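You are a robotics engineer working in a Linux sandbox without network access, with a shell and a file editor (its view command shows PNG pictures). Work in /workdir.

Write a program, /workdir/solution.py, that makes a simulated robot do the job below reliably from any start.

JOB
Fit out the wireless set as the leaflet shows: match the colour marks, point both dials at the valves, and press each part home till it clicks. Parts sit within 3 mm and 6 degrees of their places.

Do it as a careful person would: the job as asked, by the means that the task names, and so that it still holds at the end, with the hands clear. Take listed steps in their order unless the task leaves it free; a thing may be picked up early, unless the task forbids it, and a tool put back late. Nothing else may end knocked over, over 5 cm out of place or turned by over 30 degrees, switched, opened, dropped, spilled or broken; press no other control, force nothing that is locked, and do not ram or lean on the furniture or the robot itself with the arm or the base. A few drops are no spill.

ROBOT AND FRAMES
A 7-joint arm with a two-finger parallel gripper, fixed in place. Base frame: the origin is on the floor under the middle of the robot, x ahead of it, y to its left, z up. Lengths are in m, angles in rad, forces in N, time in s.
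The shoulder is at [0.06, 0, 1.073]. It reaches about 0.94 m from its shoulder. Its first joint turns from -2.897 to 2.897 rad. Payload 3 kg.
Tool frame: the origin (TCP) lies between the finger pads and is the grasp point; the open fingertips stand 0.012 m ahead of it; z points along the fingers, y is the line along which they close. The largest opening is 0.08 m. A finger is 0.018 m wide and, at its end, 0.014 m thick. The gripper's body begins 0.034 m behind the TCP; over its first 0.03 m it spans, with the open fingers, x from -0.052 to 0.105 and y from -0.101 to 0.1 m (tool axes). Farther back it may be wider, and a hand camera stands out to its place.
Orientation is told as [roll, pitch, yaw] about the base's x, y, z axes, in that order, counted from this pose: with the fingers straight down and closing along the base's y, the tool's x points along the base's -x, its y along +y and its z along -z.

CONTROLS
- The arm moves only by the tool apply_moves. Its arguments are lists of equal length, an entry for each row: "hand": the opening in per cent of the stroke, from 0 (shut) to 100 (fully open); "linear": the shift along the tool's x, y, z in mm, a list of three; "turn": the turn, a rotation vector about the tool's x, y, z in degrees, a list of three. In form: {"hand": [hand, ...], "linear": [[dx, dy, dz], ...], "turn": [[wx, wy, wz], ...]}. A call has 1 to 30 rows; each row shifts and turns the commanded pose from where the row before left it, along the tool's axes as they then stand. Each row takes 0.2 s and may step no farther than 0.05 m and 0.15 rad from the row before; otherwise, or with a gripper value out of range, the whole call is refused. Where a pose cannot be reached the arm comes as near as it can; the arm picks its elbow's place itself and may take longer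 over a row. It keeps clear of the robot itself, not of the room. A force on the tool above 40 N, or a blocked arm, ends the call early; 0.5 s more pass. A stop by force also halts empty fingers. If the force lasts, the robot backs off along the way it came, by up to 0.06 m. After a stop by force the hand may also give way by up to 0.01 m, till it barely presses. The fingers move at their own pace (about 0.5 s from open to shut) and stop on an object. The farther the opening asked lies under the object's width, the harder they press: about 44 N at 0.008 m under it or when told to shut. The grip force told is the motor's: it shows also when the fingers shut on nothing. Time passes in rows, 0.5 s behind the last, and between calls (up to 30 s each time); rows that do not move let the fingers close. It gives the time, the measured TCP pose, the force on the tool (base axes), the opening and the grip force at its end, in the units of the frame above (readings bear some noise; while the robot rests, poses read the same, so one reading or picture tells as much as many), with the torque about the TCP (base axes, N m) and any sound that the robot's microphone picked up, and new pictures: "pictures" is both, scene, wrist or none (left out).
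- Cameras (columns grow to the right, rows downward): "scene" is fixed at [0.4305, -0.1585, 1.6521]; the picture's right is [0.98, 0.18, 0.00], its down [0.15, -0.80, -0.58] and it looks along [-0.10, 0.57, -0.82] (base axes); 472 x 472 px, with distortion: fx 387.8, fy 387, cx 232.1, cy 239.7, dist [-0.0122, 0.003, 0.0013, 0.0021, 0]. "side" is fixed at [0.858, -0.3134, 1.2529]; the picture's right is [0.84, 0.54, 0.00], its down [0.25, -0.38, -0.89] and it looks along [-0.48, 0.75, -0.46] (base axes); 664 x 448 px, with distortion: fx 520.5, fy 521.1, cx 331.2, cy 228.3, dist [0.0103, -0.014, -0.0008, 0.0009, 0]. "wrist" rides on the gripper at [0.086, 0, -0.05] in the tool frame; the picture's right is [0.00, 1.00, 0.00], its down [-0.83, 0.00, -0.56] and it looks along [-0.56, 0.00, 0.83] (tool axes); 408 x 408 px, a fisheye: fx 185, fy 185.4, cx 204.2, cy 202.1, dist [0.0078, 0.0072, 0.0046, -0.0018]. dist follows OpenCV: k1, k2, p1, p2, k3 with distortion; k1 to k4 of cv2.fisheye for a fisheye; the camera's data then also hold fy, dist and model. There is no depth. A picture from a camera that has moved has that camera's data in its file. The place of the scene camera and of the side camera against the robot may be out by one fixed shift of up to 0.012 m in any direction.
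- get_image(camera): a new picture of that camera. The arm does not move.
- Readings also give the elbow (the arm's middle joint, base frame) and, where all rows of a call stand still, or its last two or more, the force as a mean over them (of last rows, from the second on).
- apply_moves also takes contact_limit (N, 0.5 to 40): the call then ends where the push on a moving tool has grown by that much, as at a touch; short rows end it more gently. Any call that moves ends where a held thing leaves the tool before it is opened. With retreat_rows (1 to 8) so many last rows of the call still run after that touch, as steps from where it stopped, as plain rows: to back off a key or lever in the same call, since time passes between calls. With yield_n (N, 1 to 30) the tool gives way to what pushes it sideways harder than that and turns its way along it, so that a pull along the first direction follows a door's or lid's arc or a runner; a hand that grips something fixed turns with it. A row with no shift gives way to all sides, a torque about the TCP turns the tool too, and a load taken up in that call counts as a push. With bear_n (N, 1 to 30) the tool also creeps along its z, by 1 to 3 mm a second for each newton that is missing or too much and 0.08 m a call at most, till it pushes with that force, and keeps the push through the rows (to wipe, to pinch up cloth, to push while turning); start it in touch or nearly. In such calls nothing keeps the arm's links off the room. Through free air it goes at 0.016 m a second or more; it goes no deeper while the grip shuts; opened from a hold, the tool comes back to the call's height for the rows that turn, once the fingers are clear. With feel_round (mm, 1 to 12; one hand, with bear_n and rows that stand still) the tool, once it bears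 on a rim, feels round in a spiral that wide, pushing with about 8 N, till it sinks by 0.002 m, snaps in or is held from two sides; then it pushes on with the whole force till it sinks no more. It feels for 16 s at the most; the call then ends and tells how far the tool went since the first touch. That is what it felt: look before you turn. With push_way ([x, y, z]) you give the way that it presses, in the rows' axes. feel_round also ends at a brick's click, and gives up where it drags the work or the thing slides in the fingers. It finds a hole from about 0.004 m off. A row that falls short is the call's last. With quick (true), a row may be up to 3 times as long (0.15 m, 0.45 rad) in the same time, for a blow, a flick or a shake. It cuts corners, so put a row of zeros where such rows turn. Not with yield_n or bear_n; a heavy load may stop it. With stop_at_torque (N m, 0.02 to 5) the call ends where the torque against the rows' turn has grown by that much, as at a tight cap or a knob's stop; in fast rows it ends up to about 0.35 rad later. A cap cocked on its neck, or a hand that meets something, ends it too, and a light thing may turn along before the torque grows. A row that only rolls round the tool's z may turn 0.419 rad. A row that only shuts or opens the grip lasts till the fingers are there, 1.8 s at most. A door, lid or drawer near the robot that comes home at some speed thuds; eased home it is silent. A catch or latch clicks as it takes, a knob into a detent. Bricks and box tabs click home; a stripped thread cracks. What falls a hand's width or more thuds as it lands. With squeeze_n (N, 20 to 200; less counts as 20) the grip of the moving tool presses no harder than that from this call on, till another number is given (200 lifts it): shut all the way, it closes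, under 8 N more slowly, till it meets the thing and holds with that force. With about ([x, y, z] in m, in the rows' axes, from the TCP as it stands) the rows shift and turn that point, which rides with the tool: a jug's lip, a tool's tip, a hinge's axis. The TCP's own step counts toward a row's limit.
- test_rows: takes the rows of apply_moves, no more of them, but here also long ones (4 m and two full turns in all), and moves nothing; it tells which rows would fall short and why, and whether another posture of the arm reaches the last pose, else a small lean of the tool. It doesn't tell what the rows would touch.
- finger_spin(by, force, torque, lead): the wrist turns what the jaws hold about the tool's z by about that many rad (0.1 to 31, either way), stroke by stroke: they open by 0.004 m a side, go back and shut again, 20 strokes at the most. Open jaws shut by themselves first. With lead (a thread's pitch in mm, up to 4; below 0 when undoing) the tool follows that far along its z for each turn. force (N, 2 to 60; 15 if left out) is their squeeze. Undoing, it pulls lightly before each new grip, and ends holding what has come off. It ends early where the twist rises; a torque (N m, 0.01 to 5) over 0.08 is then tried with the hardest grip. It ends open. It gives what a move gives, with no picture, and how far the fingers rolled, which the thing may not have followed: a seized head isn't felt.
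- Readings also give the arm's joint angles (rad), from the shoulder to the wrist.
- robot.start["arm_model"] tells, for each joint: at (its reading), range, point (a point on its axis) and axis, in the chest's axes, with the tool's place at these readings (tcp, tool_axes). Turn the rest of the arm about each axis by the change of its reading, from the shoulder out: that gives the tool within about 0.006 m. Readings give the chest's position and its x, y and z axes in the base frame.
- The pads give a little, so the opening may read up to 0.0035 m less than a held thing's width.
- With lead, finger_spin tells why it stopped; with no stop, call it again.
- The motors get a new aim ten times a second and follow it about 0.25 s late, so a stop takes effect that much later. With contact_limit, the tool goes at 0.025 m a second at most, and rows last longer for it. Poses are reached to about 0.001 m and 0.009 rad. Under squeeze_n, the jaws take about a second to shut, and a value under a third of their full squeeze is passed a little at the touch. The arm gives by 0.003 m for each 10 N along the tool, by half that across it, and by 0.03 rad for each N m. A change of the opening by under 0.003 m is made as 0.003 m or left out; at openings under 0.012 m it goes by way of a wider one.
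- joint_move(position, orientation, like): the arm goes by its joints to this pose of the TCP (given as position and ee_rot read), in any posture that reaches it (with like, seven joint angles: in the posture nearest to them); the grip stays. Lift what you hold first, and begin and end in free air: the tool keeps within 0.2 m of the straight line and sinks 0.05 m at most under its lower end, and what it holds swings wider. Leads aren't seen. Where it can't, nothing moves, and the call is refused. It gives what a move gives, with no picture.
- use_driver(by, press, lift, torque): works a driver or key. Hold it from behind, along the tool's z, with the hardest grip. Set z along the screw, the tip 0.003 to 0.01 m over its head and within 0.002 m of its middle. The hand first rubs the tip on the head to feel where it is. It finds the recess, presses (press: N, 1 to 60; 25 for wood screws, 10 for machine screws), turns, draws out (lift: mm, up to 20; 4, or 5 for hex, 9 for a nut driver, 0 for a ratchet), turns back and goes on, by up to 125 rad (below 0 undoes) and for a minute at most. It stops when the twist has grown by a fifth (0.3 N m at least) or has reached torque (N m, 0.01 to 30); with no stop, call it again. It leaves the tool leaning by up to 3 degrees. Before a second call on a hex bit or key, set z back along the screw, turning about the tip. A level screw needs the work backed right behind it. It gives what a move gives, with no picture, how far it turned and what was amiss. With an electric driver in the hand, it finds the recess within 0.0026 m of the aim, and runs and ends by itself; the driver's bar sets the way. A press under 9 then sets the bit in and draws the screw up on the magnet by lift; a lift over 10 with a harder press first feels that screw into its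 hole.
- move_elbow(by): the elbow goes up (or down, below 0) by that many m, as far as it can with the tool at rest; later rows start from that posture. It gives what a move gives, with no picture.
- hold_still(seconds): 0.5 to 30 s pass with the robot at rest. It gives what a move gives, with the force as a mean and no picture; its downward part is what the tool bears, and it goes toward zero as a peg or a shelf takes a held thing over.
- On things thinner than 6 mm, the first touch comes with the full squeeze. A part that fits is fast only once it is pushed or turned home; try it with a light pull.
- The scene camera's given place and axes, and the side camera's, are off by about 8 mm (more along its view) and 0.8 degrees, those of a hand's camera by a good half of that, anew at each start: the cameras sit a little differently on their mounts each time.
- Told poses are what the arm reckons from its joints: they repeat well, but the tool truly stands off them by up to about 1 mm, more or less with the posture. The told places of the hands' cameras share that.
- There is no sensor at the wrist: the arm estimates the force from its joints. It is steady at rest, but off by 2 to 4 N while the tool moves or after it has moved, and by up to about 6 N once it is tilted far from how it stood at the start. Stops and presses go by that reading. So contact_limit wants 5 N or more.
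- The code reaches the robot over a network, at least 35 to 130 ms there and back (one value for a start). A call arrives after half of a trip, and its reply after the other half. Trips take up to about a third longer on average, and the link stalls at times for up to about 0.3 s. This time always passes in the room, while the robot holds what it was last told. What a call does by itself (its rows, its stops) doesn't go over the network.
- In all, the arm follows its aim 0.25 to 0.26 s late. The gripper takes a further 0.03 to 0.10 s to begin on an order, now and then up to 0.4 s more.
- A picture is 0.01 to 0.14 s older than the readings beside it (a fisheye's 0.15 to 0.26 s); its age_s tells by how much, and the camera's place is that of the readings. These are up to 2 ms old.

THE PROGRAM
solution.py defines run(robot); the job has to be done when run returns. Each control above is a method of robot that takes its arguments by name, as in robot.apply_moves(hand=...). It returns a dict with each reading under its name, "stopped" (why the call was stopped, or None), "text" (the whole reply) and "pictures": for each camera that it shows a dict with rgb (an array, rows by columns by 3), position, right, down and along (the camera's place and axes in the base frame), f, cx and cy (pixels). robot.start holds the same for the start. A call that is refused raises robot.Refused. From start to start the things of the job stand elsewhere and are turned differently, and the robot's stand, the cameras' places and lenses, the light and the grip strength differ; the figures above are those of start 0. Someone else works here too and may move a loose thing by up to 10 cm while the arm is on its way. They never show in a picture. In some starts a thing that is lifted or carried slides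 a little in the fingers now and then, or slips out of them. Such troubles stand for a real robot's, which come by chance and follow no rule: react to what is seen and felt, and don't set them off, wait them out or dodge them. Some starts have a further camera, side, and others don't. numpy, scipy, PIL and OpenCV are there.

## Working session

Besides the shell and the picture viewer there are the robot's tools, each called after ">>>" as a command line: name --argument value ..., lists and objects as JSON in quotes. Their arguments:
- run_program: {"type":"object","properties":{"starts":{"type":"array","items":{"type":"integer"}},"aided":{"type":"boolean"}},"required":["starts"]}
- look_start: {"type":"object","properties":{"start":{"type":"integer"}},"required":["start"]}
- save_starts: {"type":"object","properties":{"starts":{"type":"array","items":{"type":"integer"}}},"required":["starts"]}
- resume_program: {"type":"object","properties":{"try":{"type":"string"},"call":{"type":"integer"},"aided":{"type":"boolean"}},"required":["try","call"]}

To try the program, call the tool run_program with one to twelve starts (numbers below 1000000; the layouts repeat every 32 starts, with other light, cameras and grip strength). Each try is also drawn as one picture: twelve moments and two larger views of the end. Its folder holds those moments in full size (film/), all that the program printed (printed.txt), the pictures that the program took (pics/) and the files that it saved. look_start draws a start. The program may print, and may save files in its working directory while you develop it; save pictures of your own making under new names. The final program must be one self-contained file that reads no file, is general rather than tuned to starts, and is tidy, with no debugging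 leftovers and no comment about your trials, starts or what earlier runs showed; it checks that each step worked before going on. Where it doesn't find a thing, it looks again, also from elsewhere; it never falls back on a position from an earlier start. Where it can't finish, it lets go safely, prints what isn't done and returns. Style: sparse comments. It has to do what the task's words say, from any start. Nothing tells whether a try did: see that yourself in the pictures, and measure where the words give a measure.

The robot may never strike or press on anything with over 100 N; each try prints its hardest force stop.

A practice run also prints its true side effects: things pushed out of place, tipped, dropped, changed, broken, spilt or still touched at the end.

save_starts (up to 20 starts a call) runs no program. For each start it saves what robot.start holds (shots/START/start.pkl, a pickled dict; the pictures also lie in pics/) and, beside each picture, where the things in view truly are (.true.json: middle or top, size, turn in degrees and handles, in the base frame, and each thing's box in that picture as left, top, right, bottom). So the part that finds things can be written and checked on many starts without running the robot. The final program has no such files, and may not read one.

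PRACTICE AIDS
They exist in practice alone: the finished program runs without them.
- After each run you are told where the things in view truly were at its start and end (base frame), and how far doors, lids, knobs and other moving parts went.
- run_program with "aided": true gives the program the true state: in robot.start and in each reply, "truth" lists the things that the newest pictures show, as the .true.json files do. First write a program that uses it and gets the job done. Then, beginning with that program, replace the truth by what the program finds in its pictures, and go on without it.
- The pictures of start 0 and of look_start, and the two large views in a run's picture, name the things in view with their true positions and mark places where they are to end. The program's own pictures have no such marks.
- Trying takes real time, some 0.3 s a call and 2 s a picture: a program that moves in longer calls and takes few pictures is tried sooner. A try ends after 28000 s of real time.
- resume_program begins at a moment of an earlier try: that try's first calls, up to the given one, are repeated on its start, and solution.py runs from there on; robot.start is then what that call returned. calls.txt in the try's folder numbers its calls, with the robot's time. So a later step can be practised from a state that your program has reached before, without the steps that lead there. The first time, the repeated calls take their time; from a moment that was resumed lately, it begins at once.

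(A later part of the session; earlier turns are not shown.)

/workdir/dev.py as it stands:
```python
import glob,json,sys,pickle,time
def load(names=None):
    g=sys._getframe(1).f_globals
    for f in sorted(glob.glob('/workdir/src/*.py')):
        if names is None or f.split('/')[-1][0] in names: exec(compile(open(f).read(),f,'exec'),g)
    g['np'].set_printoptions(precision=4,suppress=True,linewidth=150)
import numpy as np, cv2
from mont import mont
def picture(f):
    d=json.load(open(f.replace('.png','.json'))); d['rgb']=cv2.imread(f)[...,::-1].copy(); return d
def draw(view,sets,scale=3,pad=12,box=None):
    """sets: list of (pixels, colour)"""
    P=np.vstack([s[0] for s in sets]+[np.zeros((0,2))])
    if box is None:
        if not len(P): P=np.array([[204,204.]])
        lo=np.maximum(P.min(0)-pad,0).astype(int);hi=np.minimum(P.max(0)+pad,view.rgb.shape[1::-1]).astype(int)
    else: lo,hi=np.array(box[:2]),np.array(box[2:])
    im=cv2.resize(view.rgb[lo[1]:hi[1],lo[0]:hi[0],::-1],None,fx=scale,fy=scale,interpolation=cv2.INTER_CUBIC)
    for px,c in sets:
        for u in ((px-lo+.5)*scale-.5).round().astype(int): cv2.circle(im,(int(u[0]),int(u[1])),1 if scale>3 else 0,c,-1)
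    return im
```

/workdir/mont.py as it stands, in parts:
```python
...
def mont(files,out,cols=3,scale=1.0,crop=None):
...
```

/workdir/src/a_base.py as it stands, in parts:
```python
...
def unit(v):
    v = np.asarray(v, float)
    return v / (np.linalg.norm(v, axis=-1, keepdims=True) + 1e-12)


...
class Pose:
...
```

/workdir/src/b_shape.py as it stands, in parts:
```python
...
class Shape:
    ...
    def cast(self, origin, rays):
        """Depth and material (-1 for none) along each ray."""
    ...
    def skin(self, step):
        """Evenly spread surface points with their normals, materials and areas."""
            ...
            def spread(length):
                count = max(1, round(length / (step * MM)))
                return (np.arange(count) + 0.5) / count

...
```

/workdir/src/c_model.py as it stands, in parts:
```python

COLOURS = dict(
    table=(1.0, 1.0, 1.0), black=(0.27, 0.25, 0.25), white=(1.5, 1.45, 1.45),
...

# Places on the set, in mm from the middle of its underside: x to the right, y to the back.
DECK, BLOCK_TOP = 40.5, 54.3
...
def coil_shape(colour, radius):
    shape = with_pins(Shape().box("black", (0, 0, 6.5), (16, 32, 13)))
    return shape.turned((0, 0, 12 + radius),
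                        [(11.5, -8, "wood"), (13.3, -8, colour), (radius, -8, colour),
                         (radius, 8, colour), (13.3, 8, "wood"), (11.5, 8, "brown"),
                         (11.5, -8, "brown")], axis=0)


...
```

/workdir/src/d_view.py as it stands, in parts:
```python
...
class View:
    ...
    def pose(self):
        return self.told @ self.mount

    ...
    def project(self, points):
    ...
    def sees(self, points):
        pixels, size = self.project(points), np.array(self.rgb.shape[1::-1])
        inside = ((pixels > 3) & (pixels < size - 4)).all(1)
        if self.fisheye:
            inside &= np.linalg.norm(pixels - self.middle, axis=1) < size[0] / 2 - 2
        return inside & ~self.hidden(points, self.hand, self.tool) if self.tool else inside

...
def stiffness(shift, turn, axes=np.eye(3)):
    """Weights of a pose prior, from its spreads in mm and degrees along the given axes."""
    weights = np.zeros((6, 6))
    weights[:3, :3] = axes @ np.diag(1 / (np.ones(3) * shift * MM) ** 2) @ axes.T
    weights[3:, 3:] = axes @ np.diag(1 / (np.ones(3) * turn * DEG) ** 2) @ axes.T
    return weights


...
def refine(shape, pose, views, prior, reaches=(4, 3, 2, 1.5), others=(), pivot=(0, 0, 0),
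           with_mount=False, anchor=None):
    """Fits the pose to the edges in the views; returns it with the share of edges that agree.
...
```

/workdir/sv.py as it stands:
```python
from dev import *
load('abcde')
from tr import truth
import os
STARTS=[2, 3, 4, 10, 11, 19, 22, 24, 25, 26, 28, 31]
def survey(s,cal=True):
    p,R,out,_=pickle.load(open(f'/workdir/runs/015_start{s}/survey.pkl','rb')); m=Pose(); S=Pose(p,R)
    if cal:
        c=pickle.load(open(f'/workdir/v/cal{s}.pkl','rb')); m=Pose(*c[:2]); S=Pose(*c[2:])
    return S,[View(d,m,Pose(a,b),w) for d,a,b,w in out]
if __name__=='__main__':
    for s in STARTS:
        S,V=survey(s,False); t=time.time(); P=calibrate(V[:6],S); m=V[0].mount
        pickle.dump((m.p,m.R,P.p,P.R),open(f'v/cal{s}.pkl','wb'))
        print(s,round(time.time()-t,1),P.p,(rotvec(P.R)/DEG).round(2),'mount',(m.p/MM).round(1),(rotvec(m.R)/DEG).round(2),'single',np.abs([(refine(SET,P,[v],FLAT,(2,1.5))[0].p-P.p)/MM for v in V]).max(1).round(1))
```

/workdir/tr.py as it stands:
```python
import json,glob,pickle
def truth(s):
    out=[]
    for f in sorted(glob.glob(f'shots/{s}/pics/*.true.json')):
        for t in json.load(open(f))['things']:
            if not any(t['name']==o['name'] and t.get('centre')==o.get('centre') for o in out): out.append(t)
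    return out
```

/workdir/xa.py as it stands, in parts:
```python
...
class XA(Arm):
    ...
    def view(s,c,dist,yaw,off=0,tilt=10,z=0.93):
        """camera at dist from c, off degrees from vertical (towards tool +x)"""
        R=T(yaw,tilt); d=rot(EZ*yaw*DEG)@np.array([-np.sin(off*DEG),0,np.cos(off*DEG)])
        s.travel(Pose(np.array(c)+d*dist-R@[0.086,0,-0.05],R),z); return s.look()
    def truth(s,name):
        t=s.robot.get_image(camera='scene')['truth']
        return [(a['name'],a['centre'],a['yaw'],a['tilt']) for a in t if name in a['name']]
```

View /workdir/v/a.png

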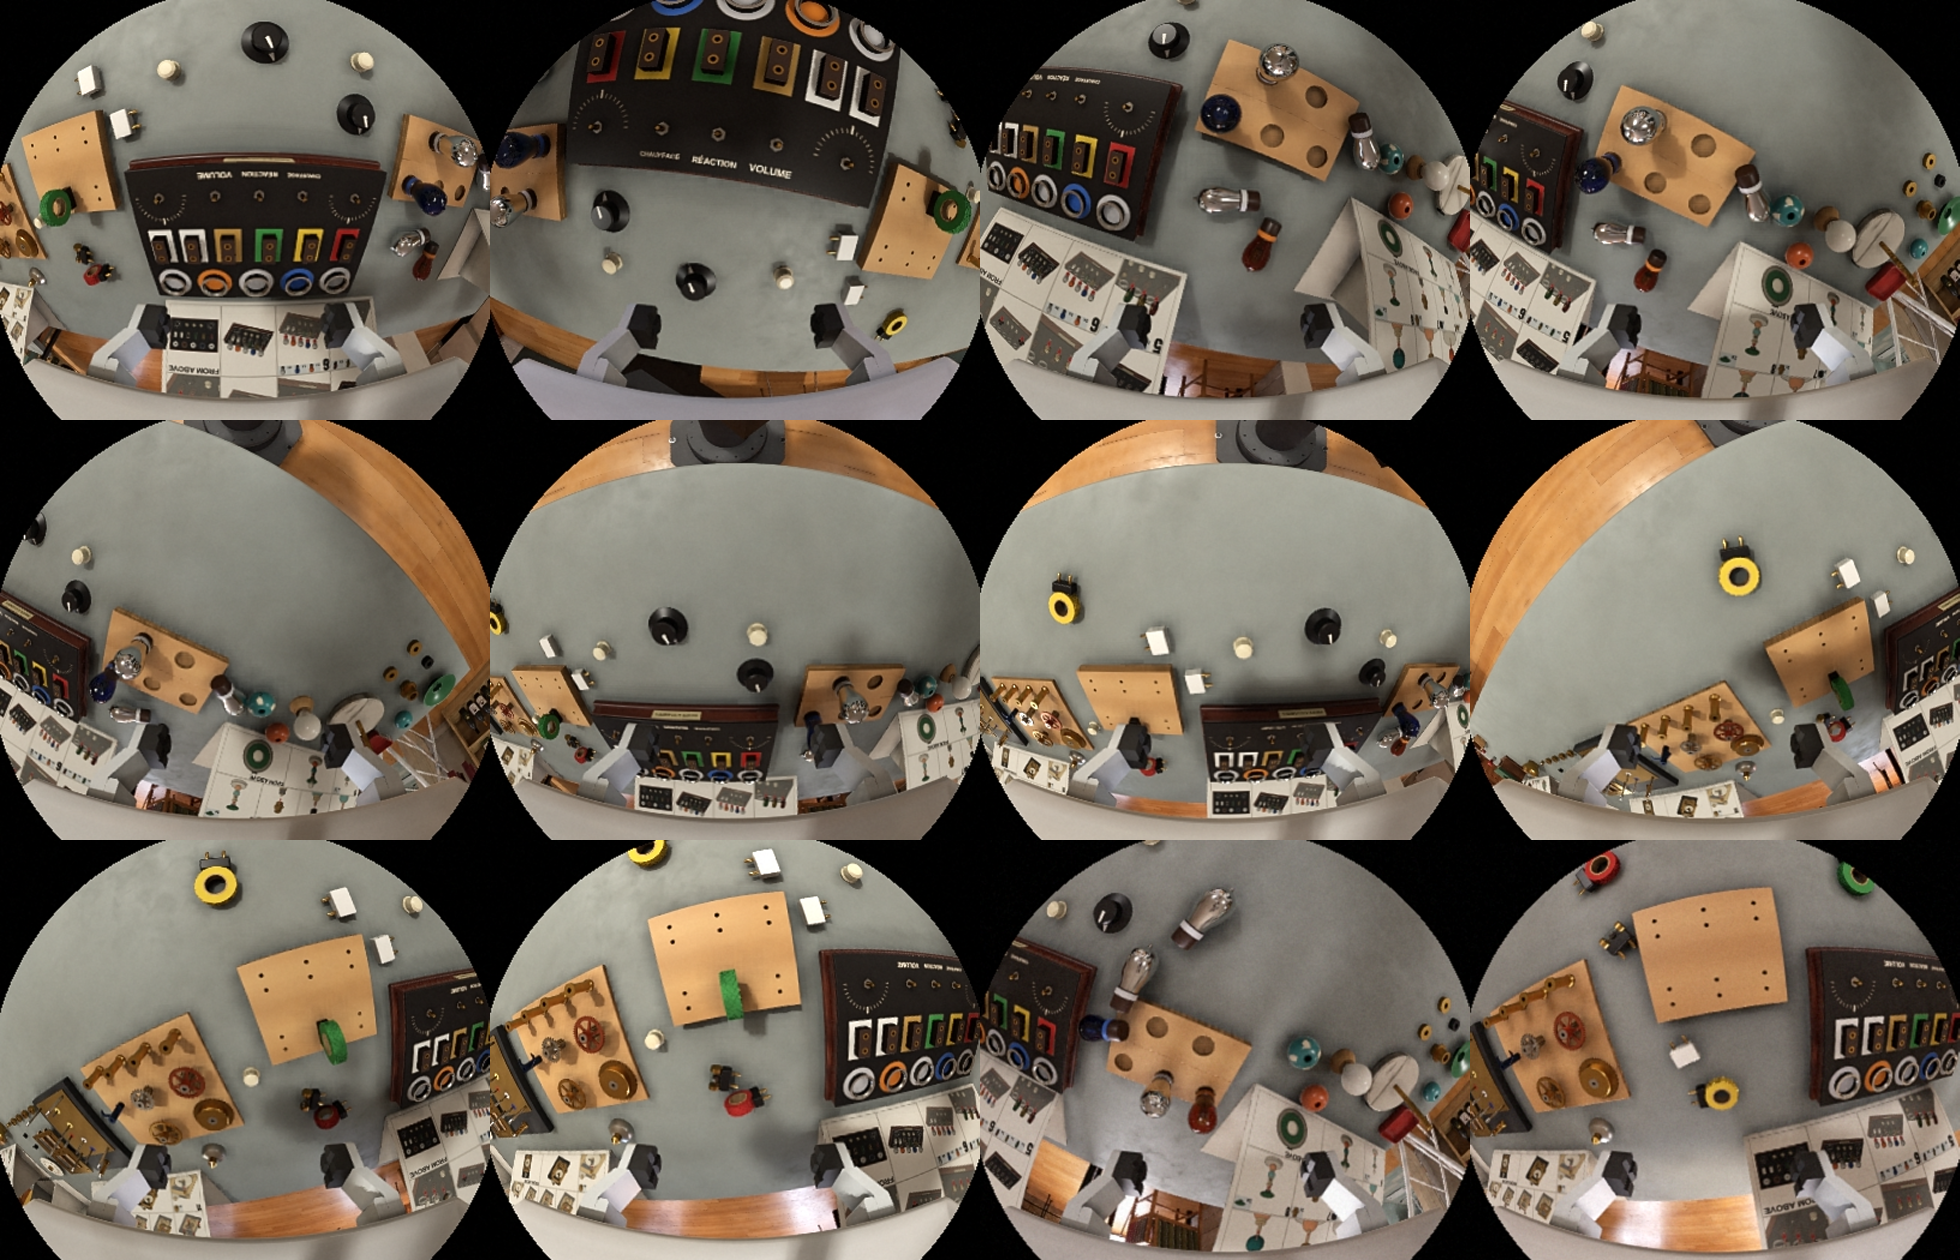

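```bash
cd /workdir && cat > src/e_find.py <<'EOF'


# ---------------------------------------------------------------- colours

def blur(image, sigma):
    return cv2.GaussianBlur(image.astype(np.float32), (0, 0), sigma)


def colour_features(view, table):
    """Brightness, redness and blueness against the table round about, and the local contrast."""
    height, width = view.rgb.shape[:2]
    log = np.log(blur(view.rgb, 0.5) + 12)
    colour = np.dstack([log.mean(2), log[..., 0] - log[..., 1], log[..., 2] - log[..., 1]])
    smooth = blur(colour[..., 0], 1.5)
    contrast = np.log(np.maximum(blur(colour[..., 0] ** 2, 1.5) - smooth ** 2, 0) + 1e-3) / 2
    pixels = np.dstack(np.meshgrid(np.arange(0, width, 4), np.arange(0, height, 4))) + 1.5
    rays = view.rays(pixels.reshape(-1, 2))
    ground = view.pose.p + rays * ((table - view.pose.p[2]) / np.minimum(rays[:, 2], -0.02))[:, None]
    coarse = colour[1::4, 1::4]
    even = (view.sees(ground) & (rays[:, 2] < -0.3)).reshape(coarse.shape[:2])
    even &= (contrast[1::4, 1::4] < -3.1) & (coarse[..., 0] > 4.1)
    even &= (np.abs(coarse[..., 1:]) < 0.25).all(2)
    base = np.median(coarse[even], axis=0) if even.sum() > 100 else view.shade
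    even &= (np.abs(coarse - base) < (0.5, 0.06, 0.07)).all(2)
    local = (blur(coarse * even[..., None], 7) + 0.03 * base) / (blur(even, 7)[..., None] + 0.03)
    return np.dstack([colour - cv2.resize(local, (width, height)), contrast])
EOF
cat >> sv.py <<'EOF'
KIND={'silver valve':'silver','blue valve':'blue','orange valve':'orange','red coil':'red','yellow coil':'yellow','green coil':'green','crystal detector':'detector','white link plug':'link','tuning dial':'dial','small cream knob':'knob'}
MID=dict(link=6,detector=9,red=21,yellow=23,green=25,knob=10,dial=12,silver=43.5,blue=43.5,orange=43.5)
def lying(c,yaw,mid,tilt=90):
    z=-np.array([np.cos(yaw*DEG)*np.sin(tilt*DEG),np.sin(yaw*DEG)*np.sin(tilt*DEG),-np.cos(tilt*DEG)]); y=unit(np.cross(z,EZ)); R=np.c_[np.cross(y,z),y,z]
    return Pose(np.array(c)-z*mid*MM,R)
def simple(t):
    k=KIND[t['name']]; c=np.array(t['centre'])
    if t['tilt']<2 and k in('knob','dial','silver','blue','orange'): return k,Pose(c-EZ*MID[k]*MM,rot(EZ*t['yaw']*DEG))
    if abs(t['tilt']-90)<2 and c[2]<0.7495: return k,lying(c,t['yaw'],MID[k])
    return k,None
def render(v,things):
    """material image"""
    out=np.full(v.rgb.shape[:2],-1); dep=np.full(v.rgb.shape[:2],np.inf); who=out.copy()
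    for i,(sh,P) in enumerate(things):
        pts=P(sh.skin(8)[0])
        if not v.sees(pts).any(): continue
        px=v.project(pts); lo=np.clip(px.min(0)-6,0,407).astype(int); hi=np.clip(px.max(0)+6,0,407).astype(int)
        g=np.dstack(np.meshgrid(np.arange(lo[0],hi[0]+1),np.arange(lo[1],hi[1]+1))).reshape(-1,2); r=v.rays(g.astype(float))
        d,m=sh.cast(P.inv()(v.pose.p),r@P.R); ok=(d<dep[g[:,1],g[:,0]])&v.sees(v.pose.p+r*np.minimum(d,1)[:,None]); g=g[ok]
        dep[g[:,1],g[:,0]]=d[ok]; out[g[:,1],g[:,0]]=m[ok]; who[g[:,1],g[:,0]]=i
    return out,who
EOF
python3 - <<'EOF'
s=open('/workdir/sv.py').read(); a=s.index("if __name__"); b=s.index("KIND=")
open('/workdir/sv.py','w').write(s[:a]+s[b:]+s[a:b])
EOF
cat > t7.py <<'EOF'
from sv import *
from collections import defaultdict
D=defaultdict(list); names=list(MATERIAL); ims=[]
for s in STARTS:
    S,V=survey(s); things=[];kinds=[]
    for t in truth(s):
        k,P=simple(t)
        if P is None and k in('silver','blue','orange') and t['tilt']<90:
            c=np.array(t['centre']); vs=sorted([v for v in V if v.sees(c[None])[0]],key=lambda v:np.linalg.norm(v.pose.p-c))[:3]
            P,sh=max([refine(SHAPES[k],lying(c,a,43.5,84),vs,stiffness(1,(1,1,10)),(3,2),pivot=(0,0,.0435)) for a in range(0,360,20)],key=lambda a:a[1])
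        if P is not None: things.append((SHAPES[k],P)); kinds.append(k)
    for v in V:
        v.shade=np.array([5,0,0.]); F=colour_features(v,S.p[2])
        near=[i for i,(sh,P) in enumerate(things) if np.linalg.norm(P.p-v.pose.p)<.38]
        th=[(things[i][0],refine(*things[i],[v],stiffness((1.5,1.5,.1),.1),(2,1.5))[0]) for i in near]
        M,W=render(v,th+[(SET,S)])
        for j,i in enumerate(near):
            for m in np.unique(M[W==j]):
                mask=(M==m)&(W==j); e=ndimage.binary_erosion(mask)
                D[kinds[i],names[m]].append(F[e if names[m]!='brass' and e.sum()>.15*mask.sum() else mask])
        g=np.random.rand(400,3)*[.8,.09,0]+[-.4,-.42,0]; g=S(g); g=g[v.sees(g)]; px=v.project(g).round().astype(int); D['-','table'].append(F[px[:,1],px[:,0]])
        g=np.random.rand(100,3)*[.11,.04,0]+[.21,-.14,.018]; g=S(g); g=g[v.sees(g)]; px=v.project(g).round().astype(int); D['-','wood'].append(F[px[:,1],px[:,0]])
        ring=ndimage.binary_dilation((W>=0)&(W<len(near)),iterations=6)&~ndimage.binary_dilation(W>=0,iterations=2); D['-','ring'].append(F[ring])
D={k:np.vstack(v) for k,v in D.items()}; pickle.dump(D,open('v/col.pkl','wb'))
for k in sorted(D,key=lambda k:k[::-1]):
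    q=np.percentile(D[k],[10,50,90],axis=0); print('%-9s %-12s %6d'%(*k,len(D[k])),' | '.join('%5.2f %5.2f %5.2f'%tuple(q[:,i]) for i in range(4)))
EOF
python3 t7.py
```

```text
detector  black         10248 -1.62 -1.12 -0.36 |  0.02  0.07  0.14 | -0.08 -0.00  0.04 | -2.64 -1.52 -0.80
dial      black        144900 -1.73 -1.21 -0.55 |  0.02  0.06  0.11 | -0.05  0.00  0.05 | -2.37 -1.44 -0.77
green     black          9716 -1.63 -1.11 -0.31 | -0.23  0.04  0.12 | -0.31 -0.02  0.04 | -2.45 -1.44 -0.80
red       black          6776 -1.64 -1.18 -0.54 |  0.02  0.09  0.42 | -0.07  0.00  0.05 | -2.46 -1.51 -0.91
yellow    black          6731 -1.71 -1.22 -0.59 |  0.03  0.10  0.20 | -0.55 -0.04  0.03 | -2.09 -1.26 -0.72
blue      blue           1521 -1.24 -0.87 -0.42 | -0.23 -0.07  0.14 |  0.18  0.43  0.54 | -2.03 -1.63 -1.29
blue      blue_glass    42139 -1.62 -1.26 -0.81 | -0.10  0.01  0.24 | -0.02  0.28  0.58 | -2.22 -1.58 -0.89
detector  brass          7433 -1.05 -0.48  0.04 |  0.09  0.20  0.30 | -0.59 -0.35 -0.16 | -1.80 -1.26 -0.79
green     brass          1987 -0.89 -0.40 -0.12 |  0.08  0.17  0.25 | -0.42 -0.25 -0.11 | -2.16 -1.34 -0.71
link      brass          3381 -0.62 -0.30  0.05 |  0.08  0.15  0.22 | -0.37 -0.23 -0.09 | -2.11 -1.52 -1.03
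red       brass          1372 -0.73 -0.35 -0.01 |  0.10  0.16  0.23 | -0.37 -0.25 -0.14 | -2.08 -1.46 -0.86
yellow    brass          1356 -1.05 -0.43 -0.08 |  0.03  0.14  0.22 | -0.37 -0.23 -0.01 | -2.18 -1.40 -0.59
blue      brown          4279 -1.89 -1.38 -0.53 |  0.14  0.31  0.45 | -0.38 -0.13  0.22 | -1.48 -0.94 -0.51
green     brown          2708 -1.77 -1.36 -0.79 |  0.13  0.28  0.36 | -0.55 -0.37 -0.21 | -1.96 -1.13 -0.60
orange    brown          1842 -1.56 -1.22 -0.77 |  0.17  0.30  0.58 | -0.62 -0.13 -0.04 | -2.11 -1.31 -0.74
red       brown          1918 -1.64 -1.33 -0.93 |  0.23  0.31  0.43 | -0.49 -0.36 -0.24 | -1.78 -1.12 -0.68
silver    brown         13318 -1.72 -1.06 -0.45 |  0.13  0.26  0.40 | -0.35 -0.09  0.00 | -2.11 -1.21 -0.60
yellow    brown          2018 -1.72 -1.33 -0.71 |  0.20  0.29  0.39 | -0.73 -0.42 -0.25 | -1.67 -1.02 -0.53
knob      cream         56499 -0.38  0.30  0.50 |  0.05  0.08  0.11 | -0.18 -0.12 -0.08 | -2.96 -1.92 -1.35
detector  glass          4121 -1.35 -0.69 -0.12 | -0.01  0.06  0.20 | -0.30 -0.06  0.01 | -1.84 -1.30 -0.83
green     green         29891 -1.14 -0.37 -0.28 | -0.63 -0.58 -0.32 | -0.58 -0.53 -0.42 | -2.98 -2.09 -1.05
orange    orange          680 -1.03 -0.56 -0.05 |  0.43  0.50  0.56 | -0.60 -0.48 -0.36 | -1.83 -1.42 -1.14
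orange    orange_glass  13464 -1.42 -1.13 -0.74 |  0.38  0.62  0.93 | -0.46 -0.27 -0.08 | -2.20 -1.57 -0.99
red       red           11738 -1.33 -0.52 -0.41 |  0.84  1.06  1.18 | -0.15 -0.05  0.00 | -2.21 -1.68 -1.10
-         ring         422762 -0.53 -0.13  0.00 | -0.01  0.00  0.27 | -0.29 -0.00  0.01 | -3.16 -2.55 -1.54
silver    silver        86465 -0.53 -0.17  0.35 |  0.00  0.08  0.25 | -0.26 -0.03  0.03 | -2.43 -1.72 -1.16
-         table         23555 -0.05  0.01  0.04 | -0.01 -0.00  0.01 | -0.01  0.00  0.01 | -3.44 -3.41 -3.29
dial      white          2543  0.15  0.41  0.56 |  0.01  0.02  0.04 | -0.01  0.01  0.03 | -1.08 -0.66 -0.46
link      white         34591 -0.29  0.47  0.61 |  0.00  0.02  0.05 | -0.03  0.01  0.03 | -3.42 -1.89 -1.09
silver    white          4316 -0.55  0.06  0.50 |  0.02  0.05  0.16 | -0.08  0.02  0.06 | -1.66 -1.25 -0.91
-         wood          12084 -0.02  0.07  0.14 |  0.25  0.28  0.30 | -0.36 -0.34 -0.29 | -3.43 -3.38 -3.17
green     wood           3028 -0.56 -0.21 -0.02 | -0.14 -0.00  0.11 | -0.41 -0.32 -0.26 | -1.60 -0.93 -0.56
red       wood           2125 -0.44 -0.20 -0.06 |  0.34  0.42  0.53 | -0.26 -0.19 -0.15 | -1.48 -1.02 -0.71
yellow    wood           2123 -0.56 -0.18  0.01 |  0.16  0.20  0.24 | -0.68 -0.56 -0.45 | -1.16 -0.73 -0.44
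yellow    yellow        15473 -0.81  0.04  0.13 |  0.13  0.18  0.24 | -0.96 -0.84 -0.64 | -2.55 -1.72 -0.95
```

```bash
cd /workdir && python3 - <<'EOF'
s=open('src/c_model.py').read()
a=s.index('COLOURS = dict('); b=s.index('# Places on the set')
s=s[:a]+'''# Log brightness, redness and blueness of each material against the table: mean and spread.
COLOURS = dict(
    table=(0.0, 0.08, 0.0, 0.012, 0.0, 0.012), shadow=(-0.35, 0.25, 0.0, 0.02, 0.0, 0.018),
    wood=(-0.05, 0.25, 0.28, 0.04, -0.33, 0.05), black=(-1.25, 0.4, 0.06, 0.05, 0.0, 0.045),
    white=(0.45, 0.25, 0.025, 0.03, 0.01, 0.025), cream=(0.2, 0.35, 0.085, 0.03, -0.13, 0.04),
    brass=(-0.45, 0.4, 0.19, 0.08, -0.36, 0.15), red=(-0.7, 0.35, 1.0, 0.17, -0.06, 0.07),
    yellow=(-0.15, 0.4, 0.18, 0.06, -0.82, 0.15), green=(-0.55, 0.35, -0.52, 0.14, -0.51, 0.09),
    blue=(-0.7, 0.4, -0.15, 0.15, 0.45, 0.15), orange=(-0.4, 0.4, 0.52, 0.08, -0.55, 0.13),
    brown=(-1.2, 0.4, 0.28, 0.09, -0.1, 0.1), silver=(-0.15, 0.35, 0.09, 0.08, -0.04, 0.08),
    blue_glass=(-1.25, 0.35, 0.02, 0.12, 0.33, 0.17), glass=(-0.65, 0.45, 0.06, 0.08, -0.06, 0.1),
    orange_glass=(-1.1, 0.3, 0.65, 0.18, -0.27, 0.14), hole=(-1.5, 0.4, 0.25, 0.12, -0.3, 0.15))
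MATERIAL = {name: i for i, name in enumerate(COLOURS)}
MEAN, SPREAD = np.array(list(COLOURS.values())).reshape(-1, 3, 2).transpose(2, 0, 1)
TINT = np.exp(MEAN @ [[1, 1, 1], [2 / 3, -1 / 3, -1 / 3], [-1 / 3, -1 / 3, 2 / 3]])

'''+s[b:]
s=s.replace('''(11.5, 8, "brown"),
                         (11.5, -8, "brown")]''','''(11.5, 8, "hole"),
                         (11.5, -8, "hole")]''')
open('src/c_model.py','w').write(s)
EOF
cat >> src/e_find.py <<'EOF'


def evidence(view, table):
    """For each material a map from -1 (surely not) to 1 (surely), and 0 where nothing is seen."""
    features = colour_features(view, table)
    gaps = (features[None, ..., :3] - MEAN[:, None, None]) / SPREAD[:, None, None]
    likely = (1 + (gaps.astype(np.float32) ** 2).sum(3) / 6) ** -4.5 / SPREAD.prod(1)[:, None, None]
    busy = np.clip((features[..., 3] + 2.9) / 0.7, 0.02, 1)
    for name in ("silver", "glass", "brass"):
        likely[MATERIAL[name]] *= busy
    likely[MATERIAL["table"]] *= 1.3 - busy
    usual = 0.05 * likely.sum(0) + 0.25 * likely[:3].sum(0) + 0.3
    return np.clip(np.log(likely / usual) / 2, -1, 1).astype(np.float32)
EOF
cat > t8.py <<'EOF'
from sv import *
ims=[]
for s,i in[(10,6),(19,7),(10,13),(24,12),(2,7),(25,13)]:
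    S,V=survey(s); v=V[i]; t=time.time(); E=evidence(v,S.p[2]); print(time.time()-t); e=lambda *n:np.max([E[MATERIAL[k]] for k in n],0)
    f=lambda *a:(np.dstack(a)*127+128).astype(np.uint8)[:330]
    ims+=[v.rgb[:330,:,::-1].copy(),f(e('table','shadow'),e('white'),e('wood')),f(e('silver'),e('cream'),e('brown')),f(e('black'),e('brass'),e('orange_glass','blue_glass'))]
mont(ims,'v/a.png',4)
EOF
python3 t8.py
```

```text
0.43685054779052734
0.2962510585784912
0.2698838710784912
0.25014495849609375
0.2657592296600342
0.2559635639190674
```

View /workdir/v/a.png

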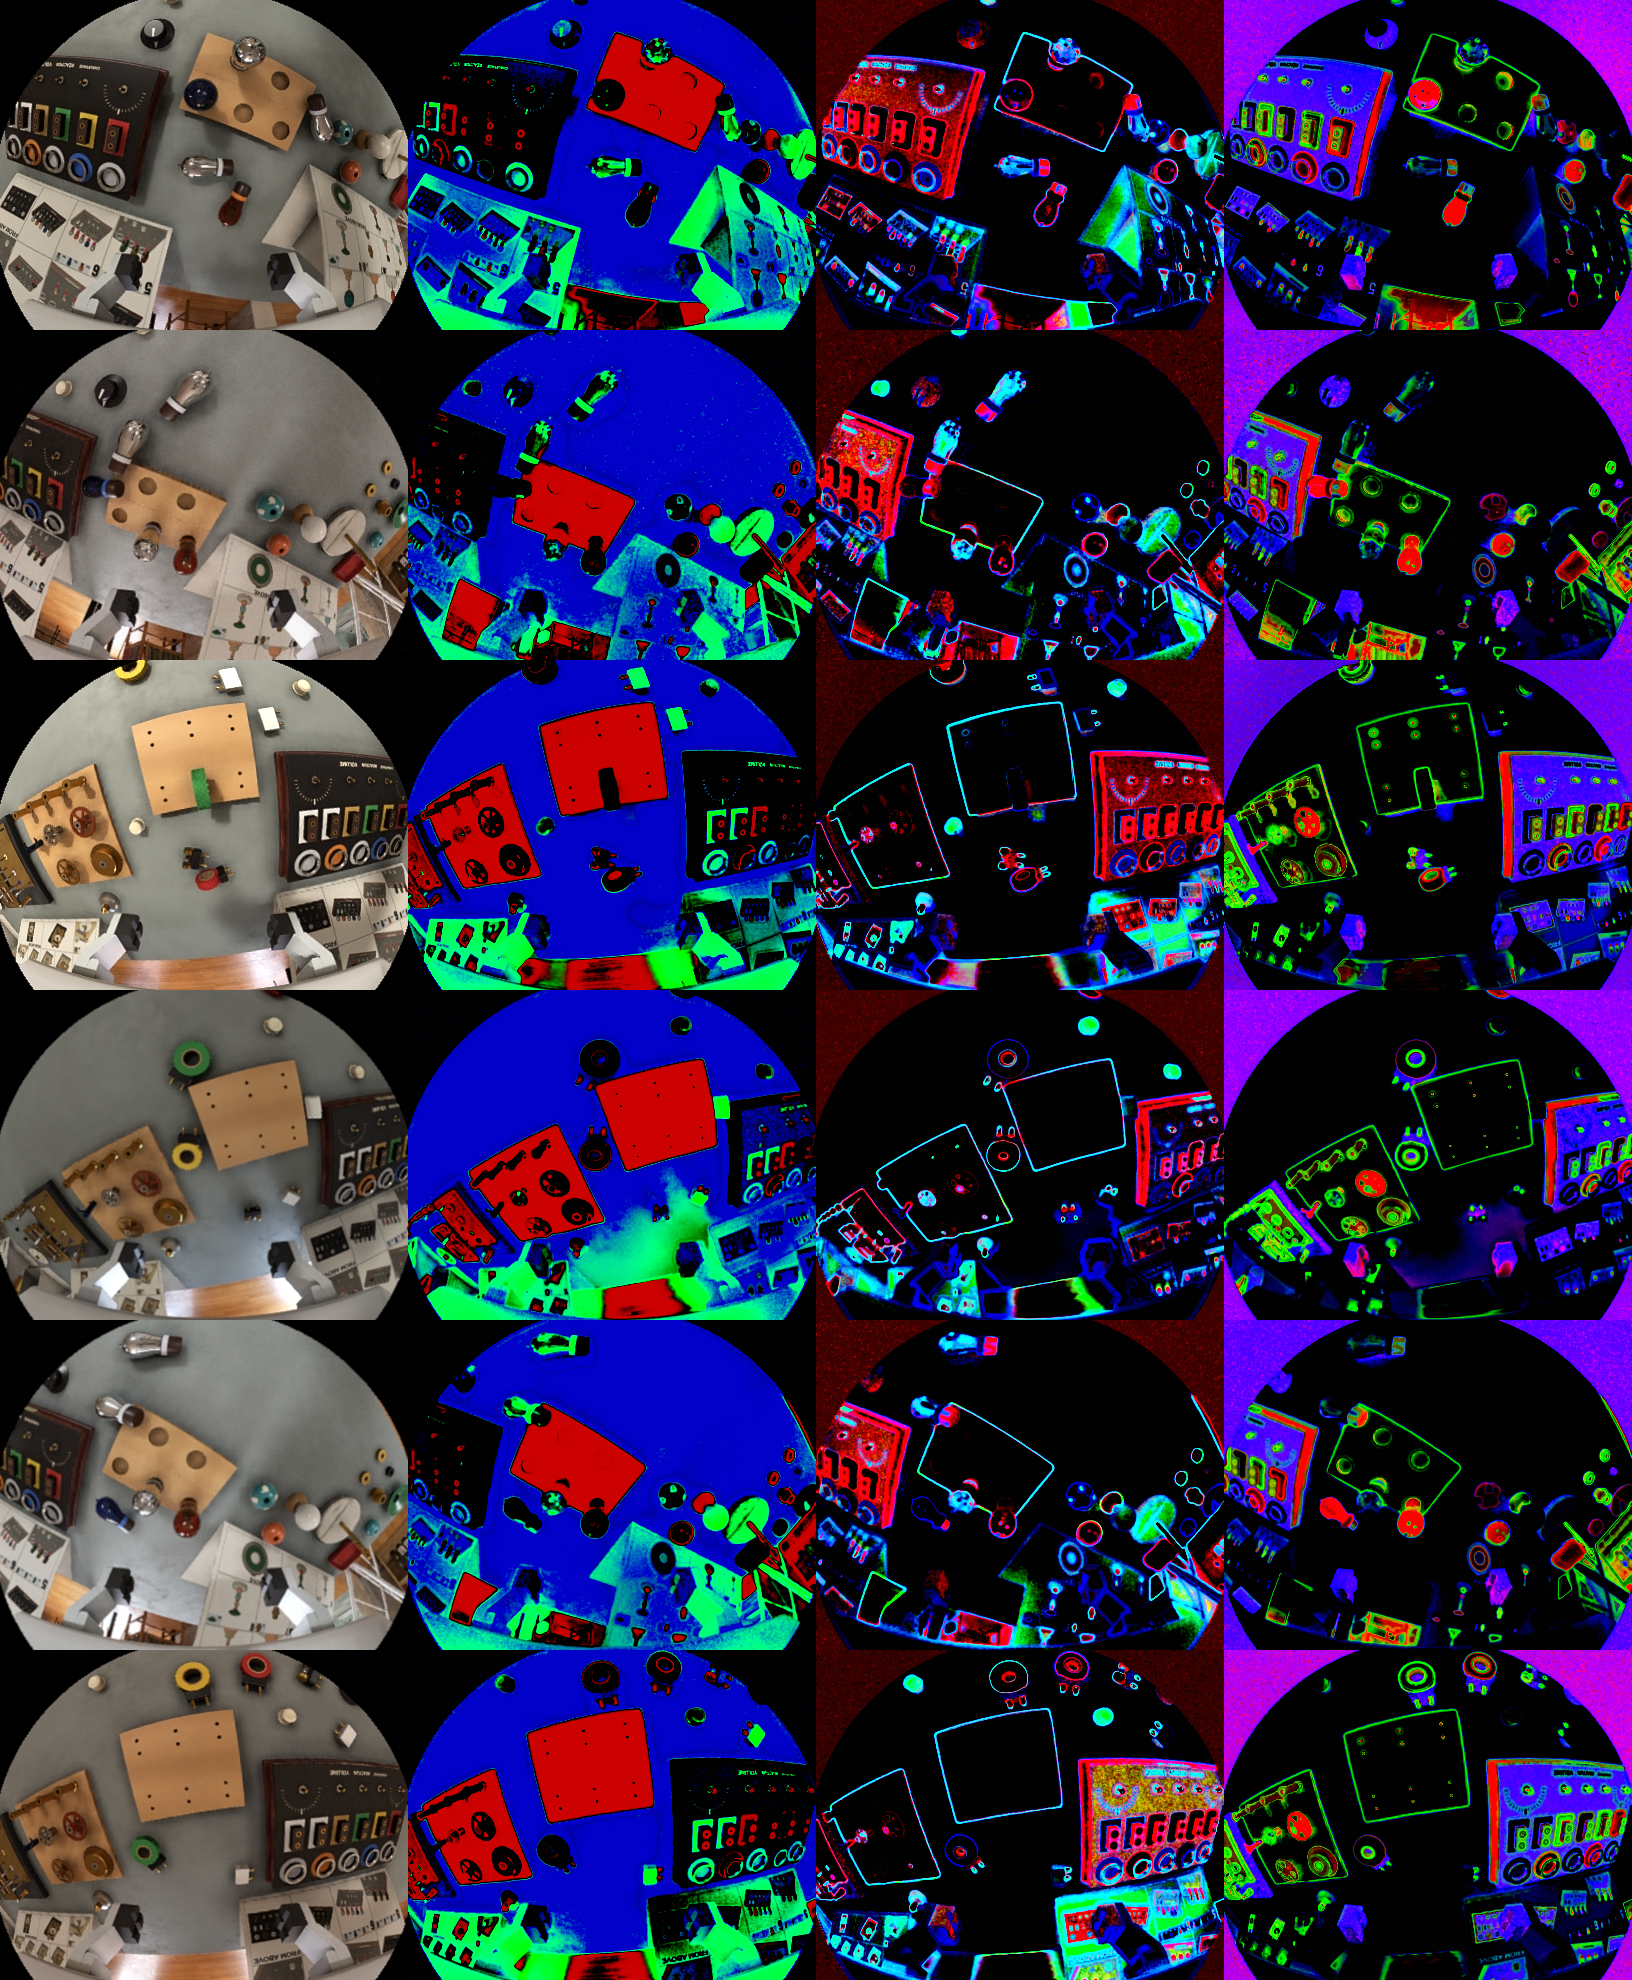

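```bash
cd /workdir && cat > src/e_find.py <<'EOF'


# ---------------------------------------------------------------- finding the parts

def blur(image, sigma):
    return cv2.GaussianBlur(image.astype(np.float32), (0, 0), sigma)


def read_colours(view, table):
    """Sets view.bare, the plain table, and view.evidence: for each material a map from -1 to 1."""
    height, width = view.rgb.shape[:2]
    log = np.log(blur(view.rgb, 0.5) + 12)
    colour = np.dstack([log.mean(2), log[..., 0] - log[..., 1], log[..., 2] - log[..., 1]])
    soft = blur(colour, 0.8)
    contrast = np.sqrt(np.maximum(blur(soft ** 2, 1.5) - blur(soft, 1.5) ** 2, 0).sum(2))
    pixels = np.dstack(np.meshgrid(np.arange(0, width, 2), np.arange(0, height, 2))) + 0.5
    rays = view.rays(pixels.reshape(-1, 2))
    ground = view.pose.p + rays * ((table - view.pose.p[2]) / np.minimum(rays[:, 2], -0.02))[:, None]
    seen = cv2.resize(np.uint8(view.sees(ground)).reshape(pixels.shape[:2]), (width, height))
    view.seen = ndimage.binary_erosion(seen, iterations=3)

    grey = view.seen & (colour[..., 0] > 3.8) & (np.abs(soft[..., 1:]) < 0.22).all(2)
    grain = np.percentile(contrast[grey], 25) if grey.any() else 0.01
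    labels, _ = ndimage.label(ndimage.binary_opening(grey & (contrast < 0.02 + grain), iterations=2))
    sizes = np.bincount(labels[labels > 0], minlength=1)
    bare, base = np.zeros_like(grey), np.array([4.9, 0, 0])
    for label in np.argsort(-sizes)[:np.sum(sizes > 1500)]:
        tone = np.median(soft[labels == label], axis=0)
        if not bare.any():
            base = tone
        if (np.abs(tone - base) < (0.4, 0.015, 0.03)).all():
            bare |= labels == label
    coarse = cv2.resize(np.dstack([soft, np.ones_like(contrast)]) * bare[..., None], None,
                        fx=0.25, fy=0.25, interpolation=cv2.INTER_AREA)
    local = blur(coarse, 4) + 0.1 * blur(coarse, 12) + 1e-3 * np.r_[base, 1]
    colour -= cv2.resize(local[..., :3] / local[..., 3:], (width, height))

    likely = np.array([(1 + (((colour - mean) / spread) ** 2).sum(2) / 6) ** -4.5 / spread.prod()
                       for mean, spread in zip(np.float32(MEAN), np.float32(SPREAD))])
    busy = np.clip((contrast - grain) / 0.06, 0.02, 1)
    likely[[MATERIAL[name] for name in ("silver", "glass", "brass")]] *= busy
    likely[MATERIAL["table"]] *= 1.3 - busy
    usual = 0.05 * likely.sum(0) + 0.25 * likely[:3].sum(0) + 0.3
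    view.evidence = np.clip(np.log(likely / usual) / 2, -1, 1) * view.seen
    plain = view.evidence[:2].max(0) > 0
    view.bare = ndimage.binary_dilation(bare, iterations=12, mask=plain | bare)
    return view
EOF
cat > t8.py <<'EOF'
from sv import *
ims=[]
for s,i in[(10,6),(19,7),(10,13),(24,13),(2,7),(25,13),(3,6),(22,7),(26,6),(28,12),(31,7),(11,6)]:
    S,V=survey(s); v=V[i]; t=time.time(); E=read_colours(v,S.p[2]).evidence; e=lambda *n:np.max([E[MATERIAL[k]] for k in n],0)
    f=lambda *a:(np.dstack(a)*127+128).astype(np.uint8)[:300]
    im=v.rgb[:,:,::-1].copy(); im[v.bare,0]=255
    ims+=[im[:300],f(e('silver'),e('white'),e('cream'))]
print(time.time()-t)
mont(ims,'v/a.png',6,.8)
EOF
python3 t8.py
```

```text
0.20164918899536133
```

View /workdir/v/a.png

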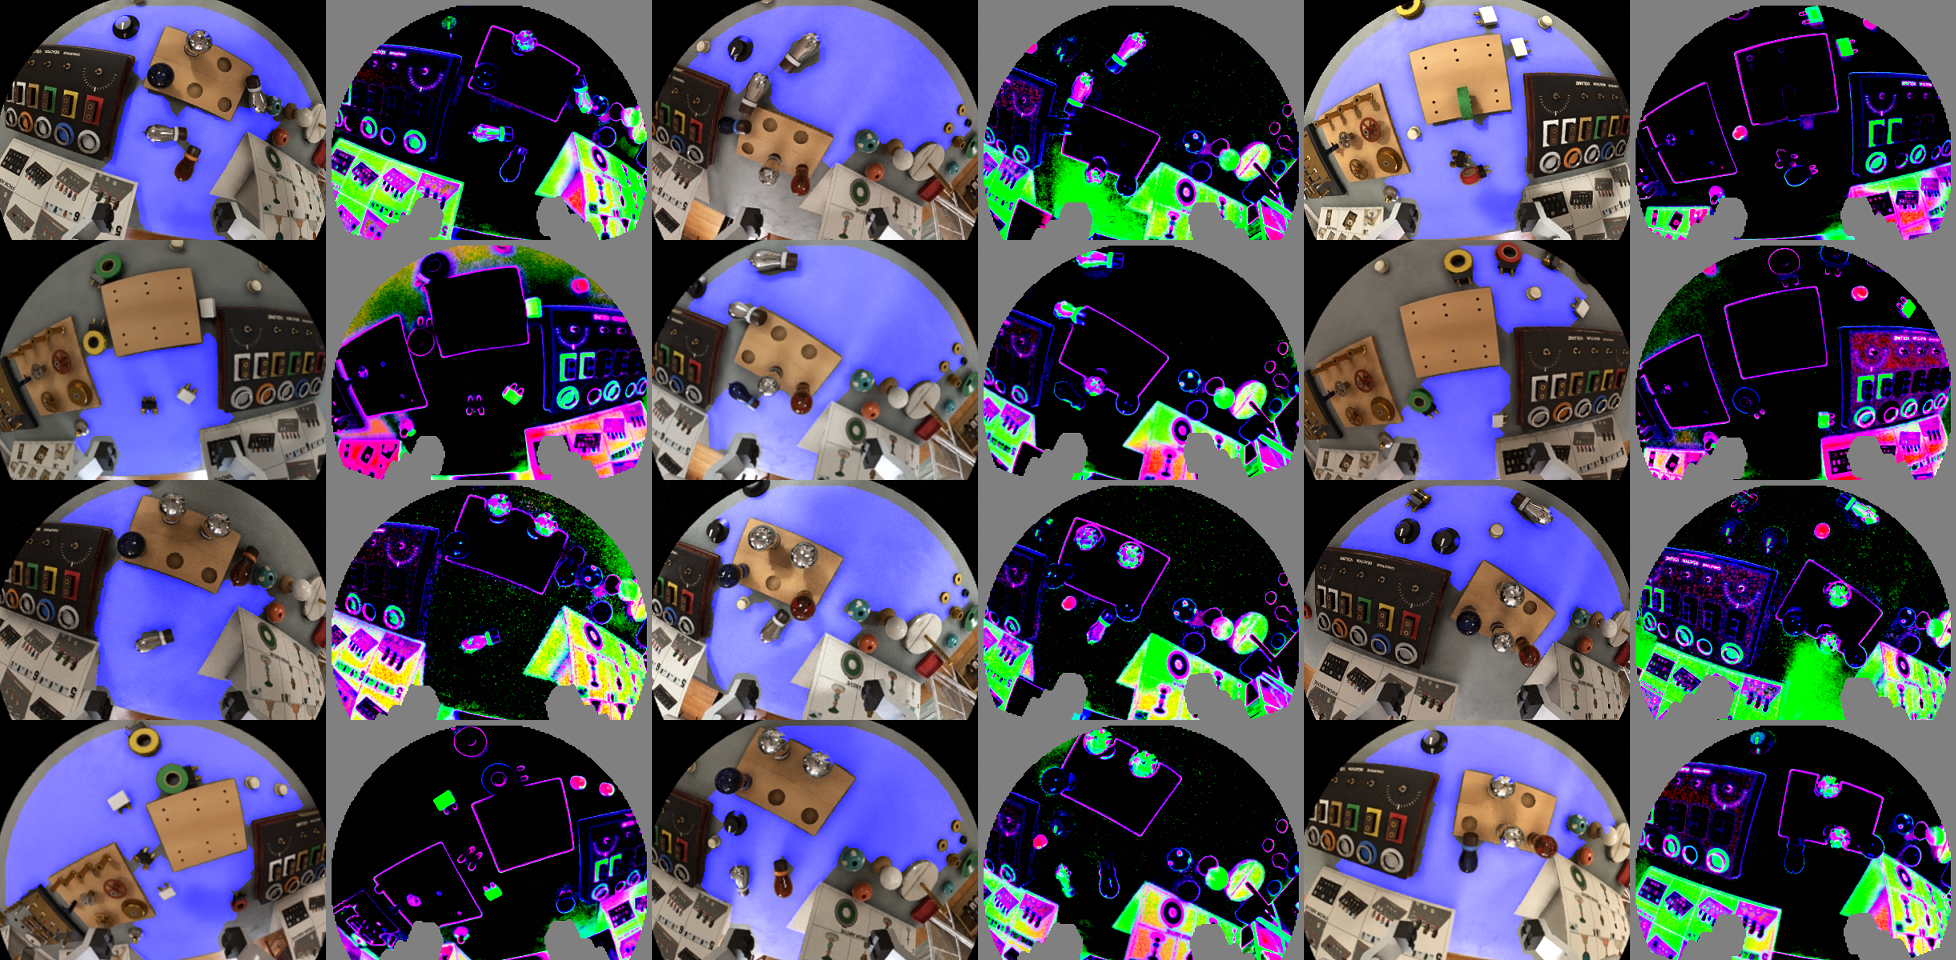

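```bash
cd /workdir && python3 - <<'EOF'
s=open('src/e_find.py').read()
a=s.index('def read_colours'); b=s.index('    coarse = cv2.resize')
s=s[:a]+'''def read_colours(view, frame):
    """Sets view.bare, the plain table, and view.evidence: for each material a map from -1 to 1."""
    height, width = view.rgb.shape[:2]
    log = np.log(blur(view.rgb, 0.5) + 12)
    colour = np.dstack([log.mean(2), log[..., 0] - log[..., 1], log[..., 2] - log[..., 1]])
    soft = blur(colour, 0.8)
    contrast = np.sqrt(np.maximum(blur(soft ** 2, 1.5) - blur(soft, 1.5) ** 2, 0).sum(2))
    pixels = np.dstack(np.meshgrid(np.arange(0, width, 2), np.arange(0, height, 2))) + 0.5
    rays = view.rays(pixels.reshape(-1, 2))
    depth = (frame.p[2] - view.pose.p[2]) / np.minimum(rays[:, 2], -0.02)
    ground = view.pose.p + rays * depth[:, None]
    x, y, _ = frame.inv()(ground).T
    nearby = (np.abs(x) < 0.42) & (y < 0.11) & (y > -0.45)
    maps = np.c_[view.sees(ground), nearby * (depth / view.focal[0]) ** 2]
    seen, area = cv2.split(cv2.resize(maps.reshape(*pixels.shape), (width, height)))
    view.seen = ndimage.binary_erosion(seen > 0.5, iterations=2)

    grey = view.seen & (colour[..., 0] > 3.8) & (np.abs(soft[..., 1:]) < 0.25).all(2)
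    grain = np.percentile(contrast[grey], 20) if grey.any() else 0.01
    smooth = ndimage.binary_opening(grey & (contrast < 0.018 + 1.3 * grain), iterations=2)
    labels, _ = ndimage.label(smooth)
    bare = (np.bincount(labels.ravel(), (area * smooth).ravel()) > 0.0015)[labels] & smooth
    base = np.median(soft[bare], axis=0) if bare.any() else np.array([4.9, 0, 0])
'''+s[b:]
open('src/e_find.py','w').write(s)
EOF
sed -i 's/read_colours(v,S.p\[2\])/read_colours(v,S)/' t8.py; python3 t8.py
```

```text
0.2671217918395996
```

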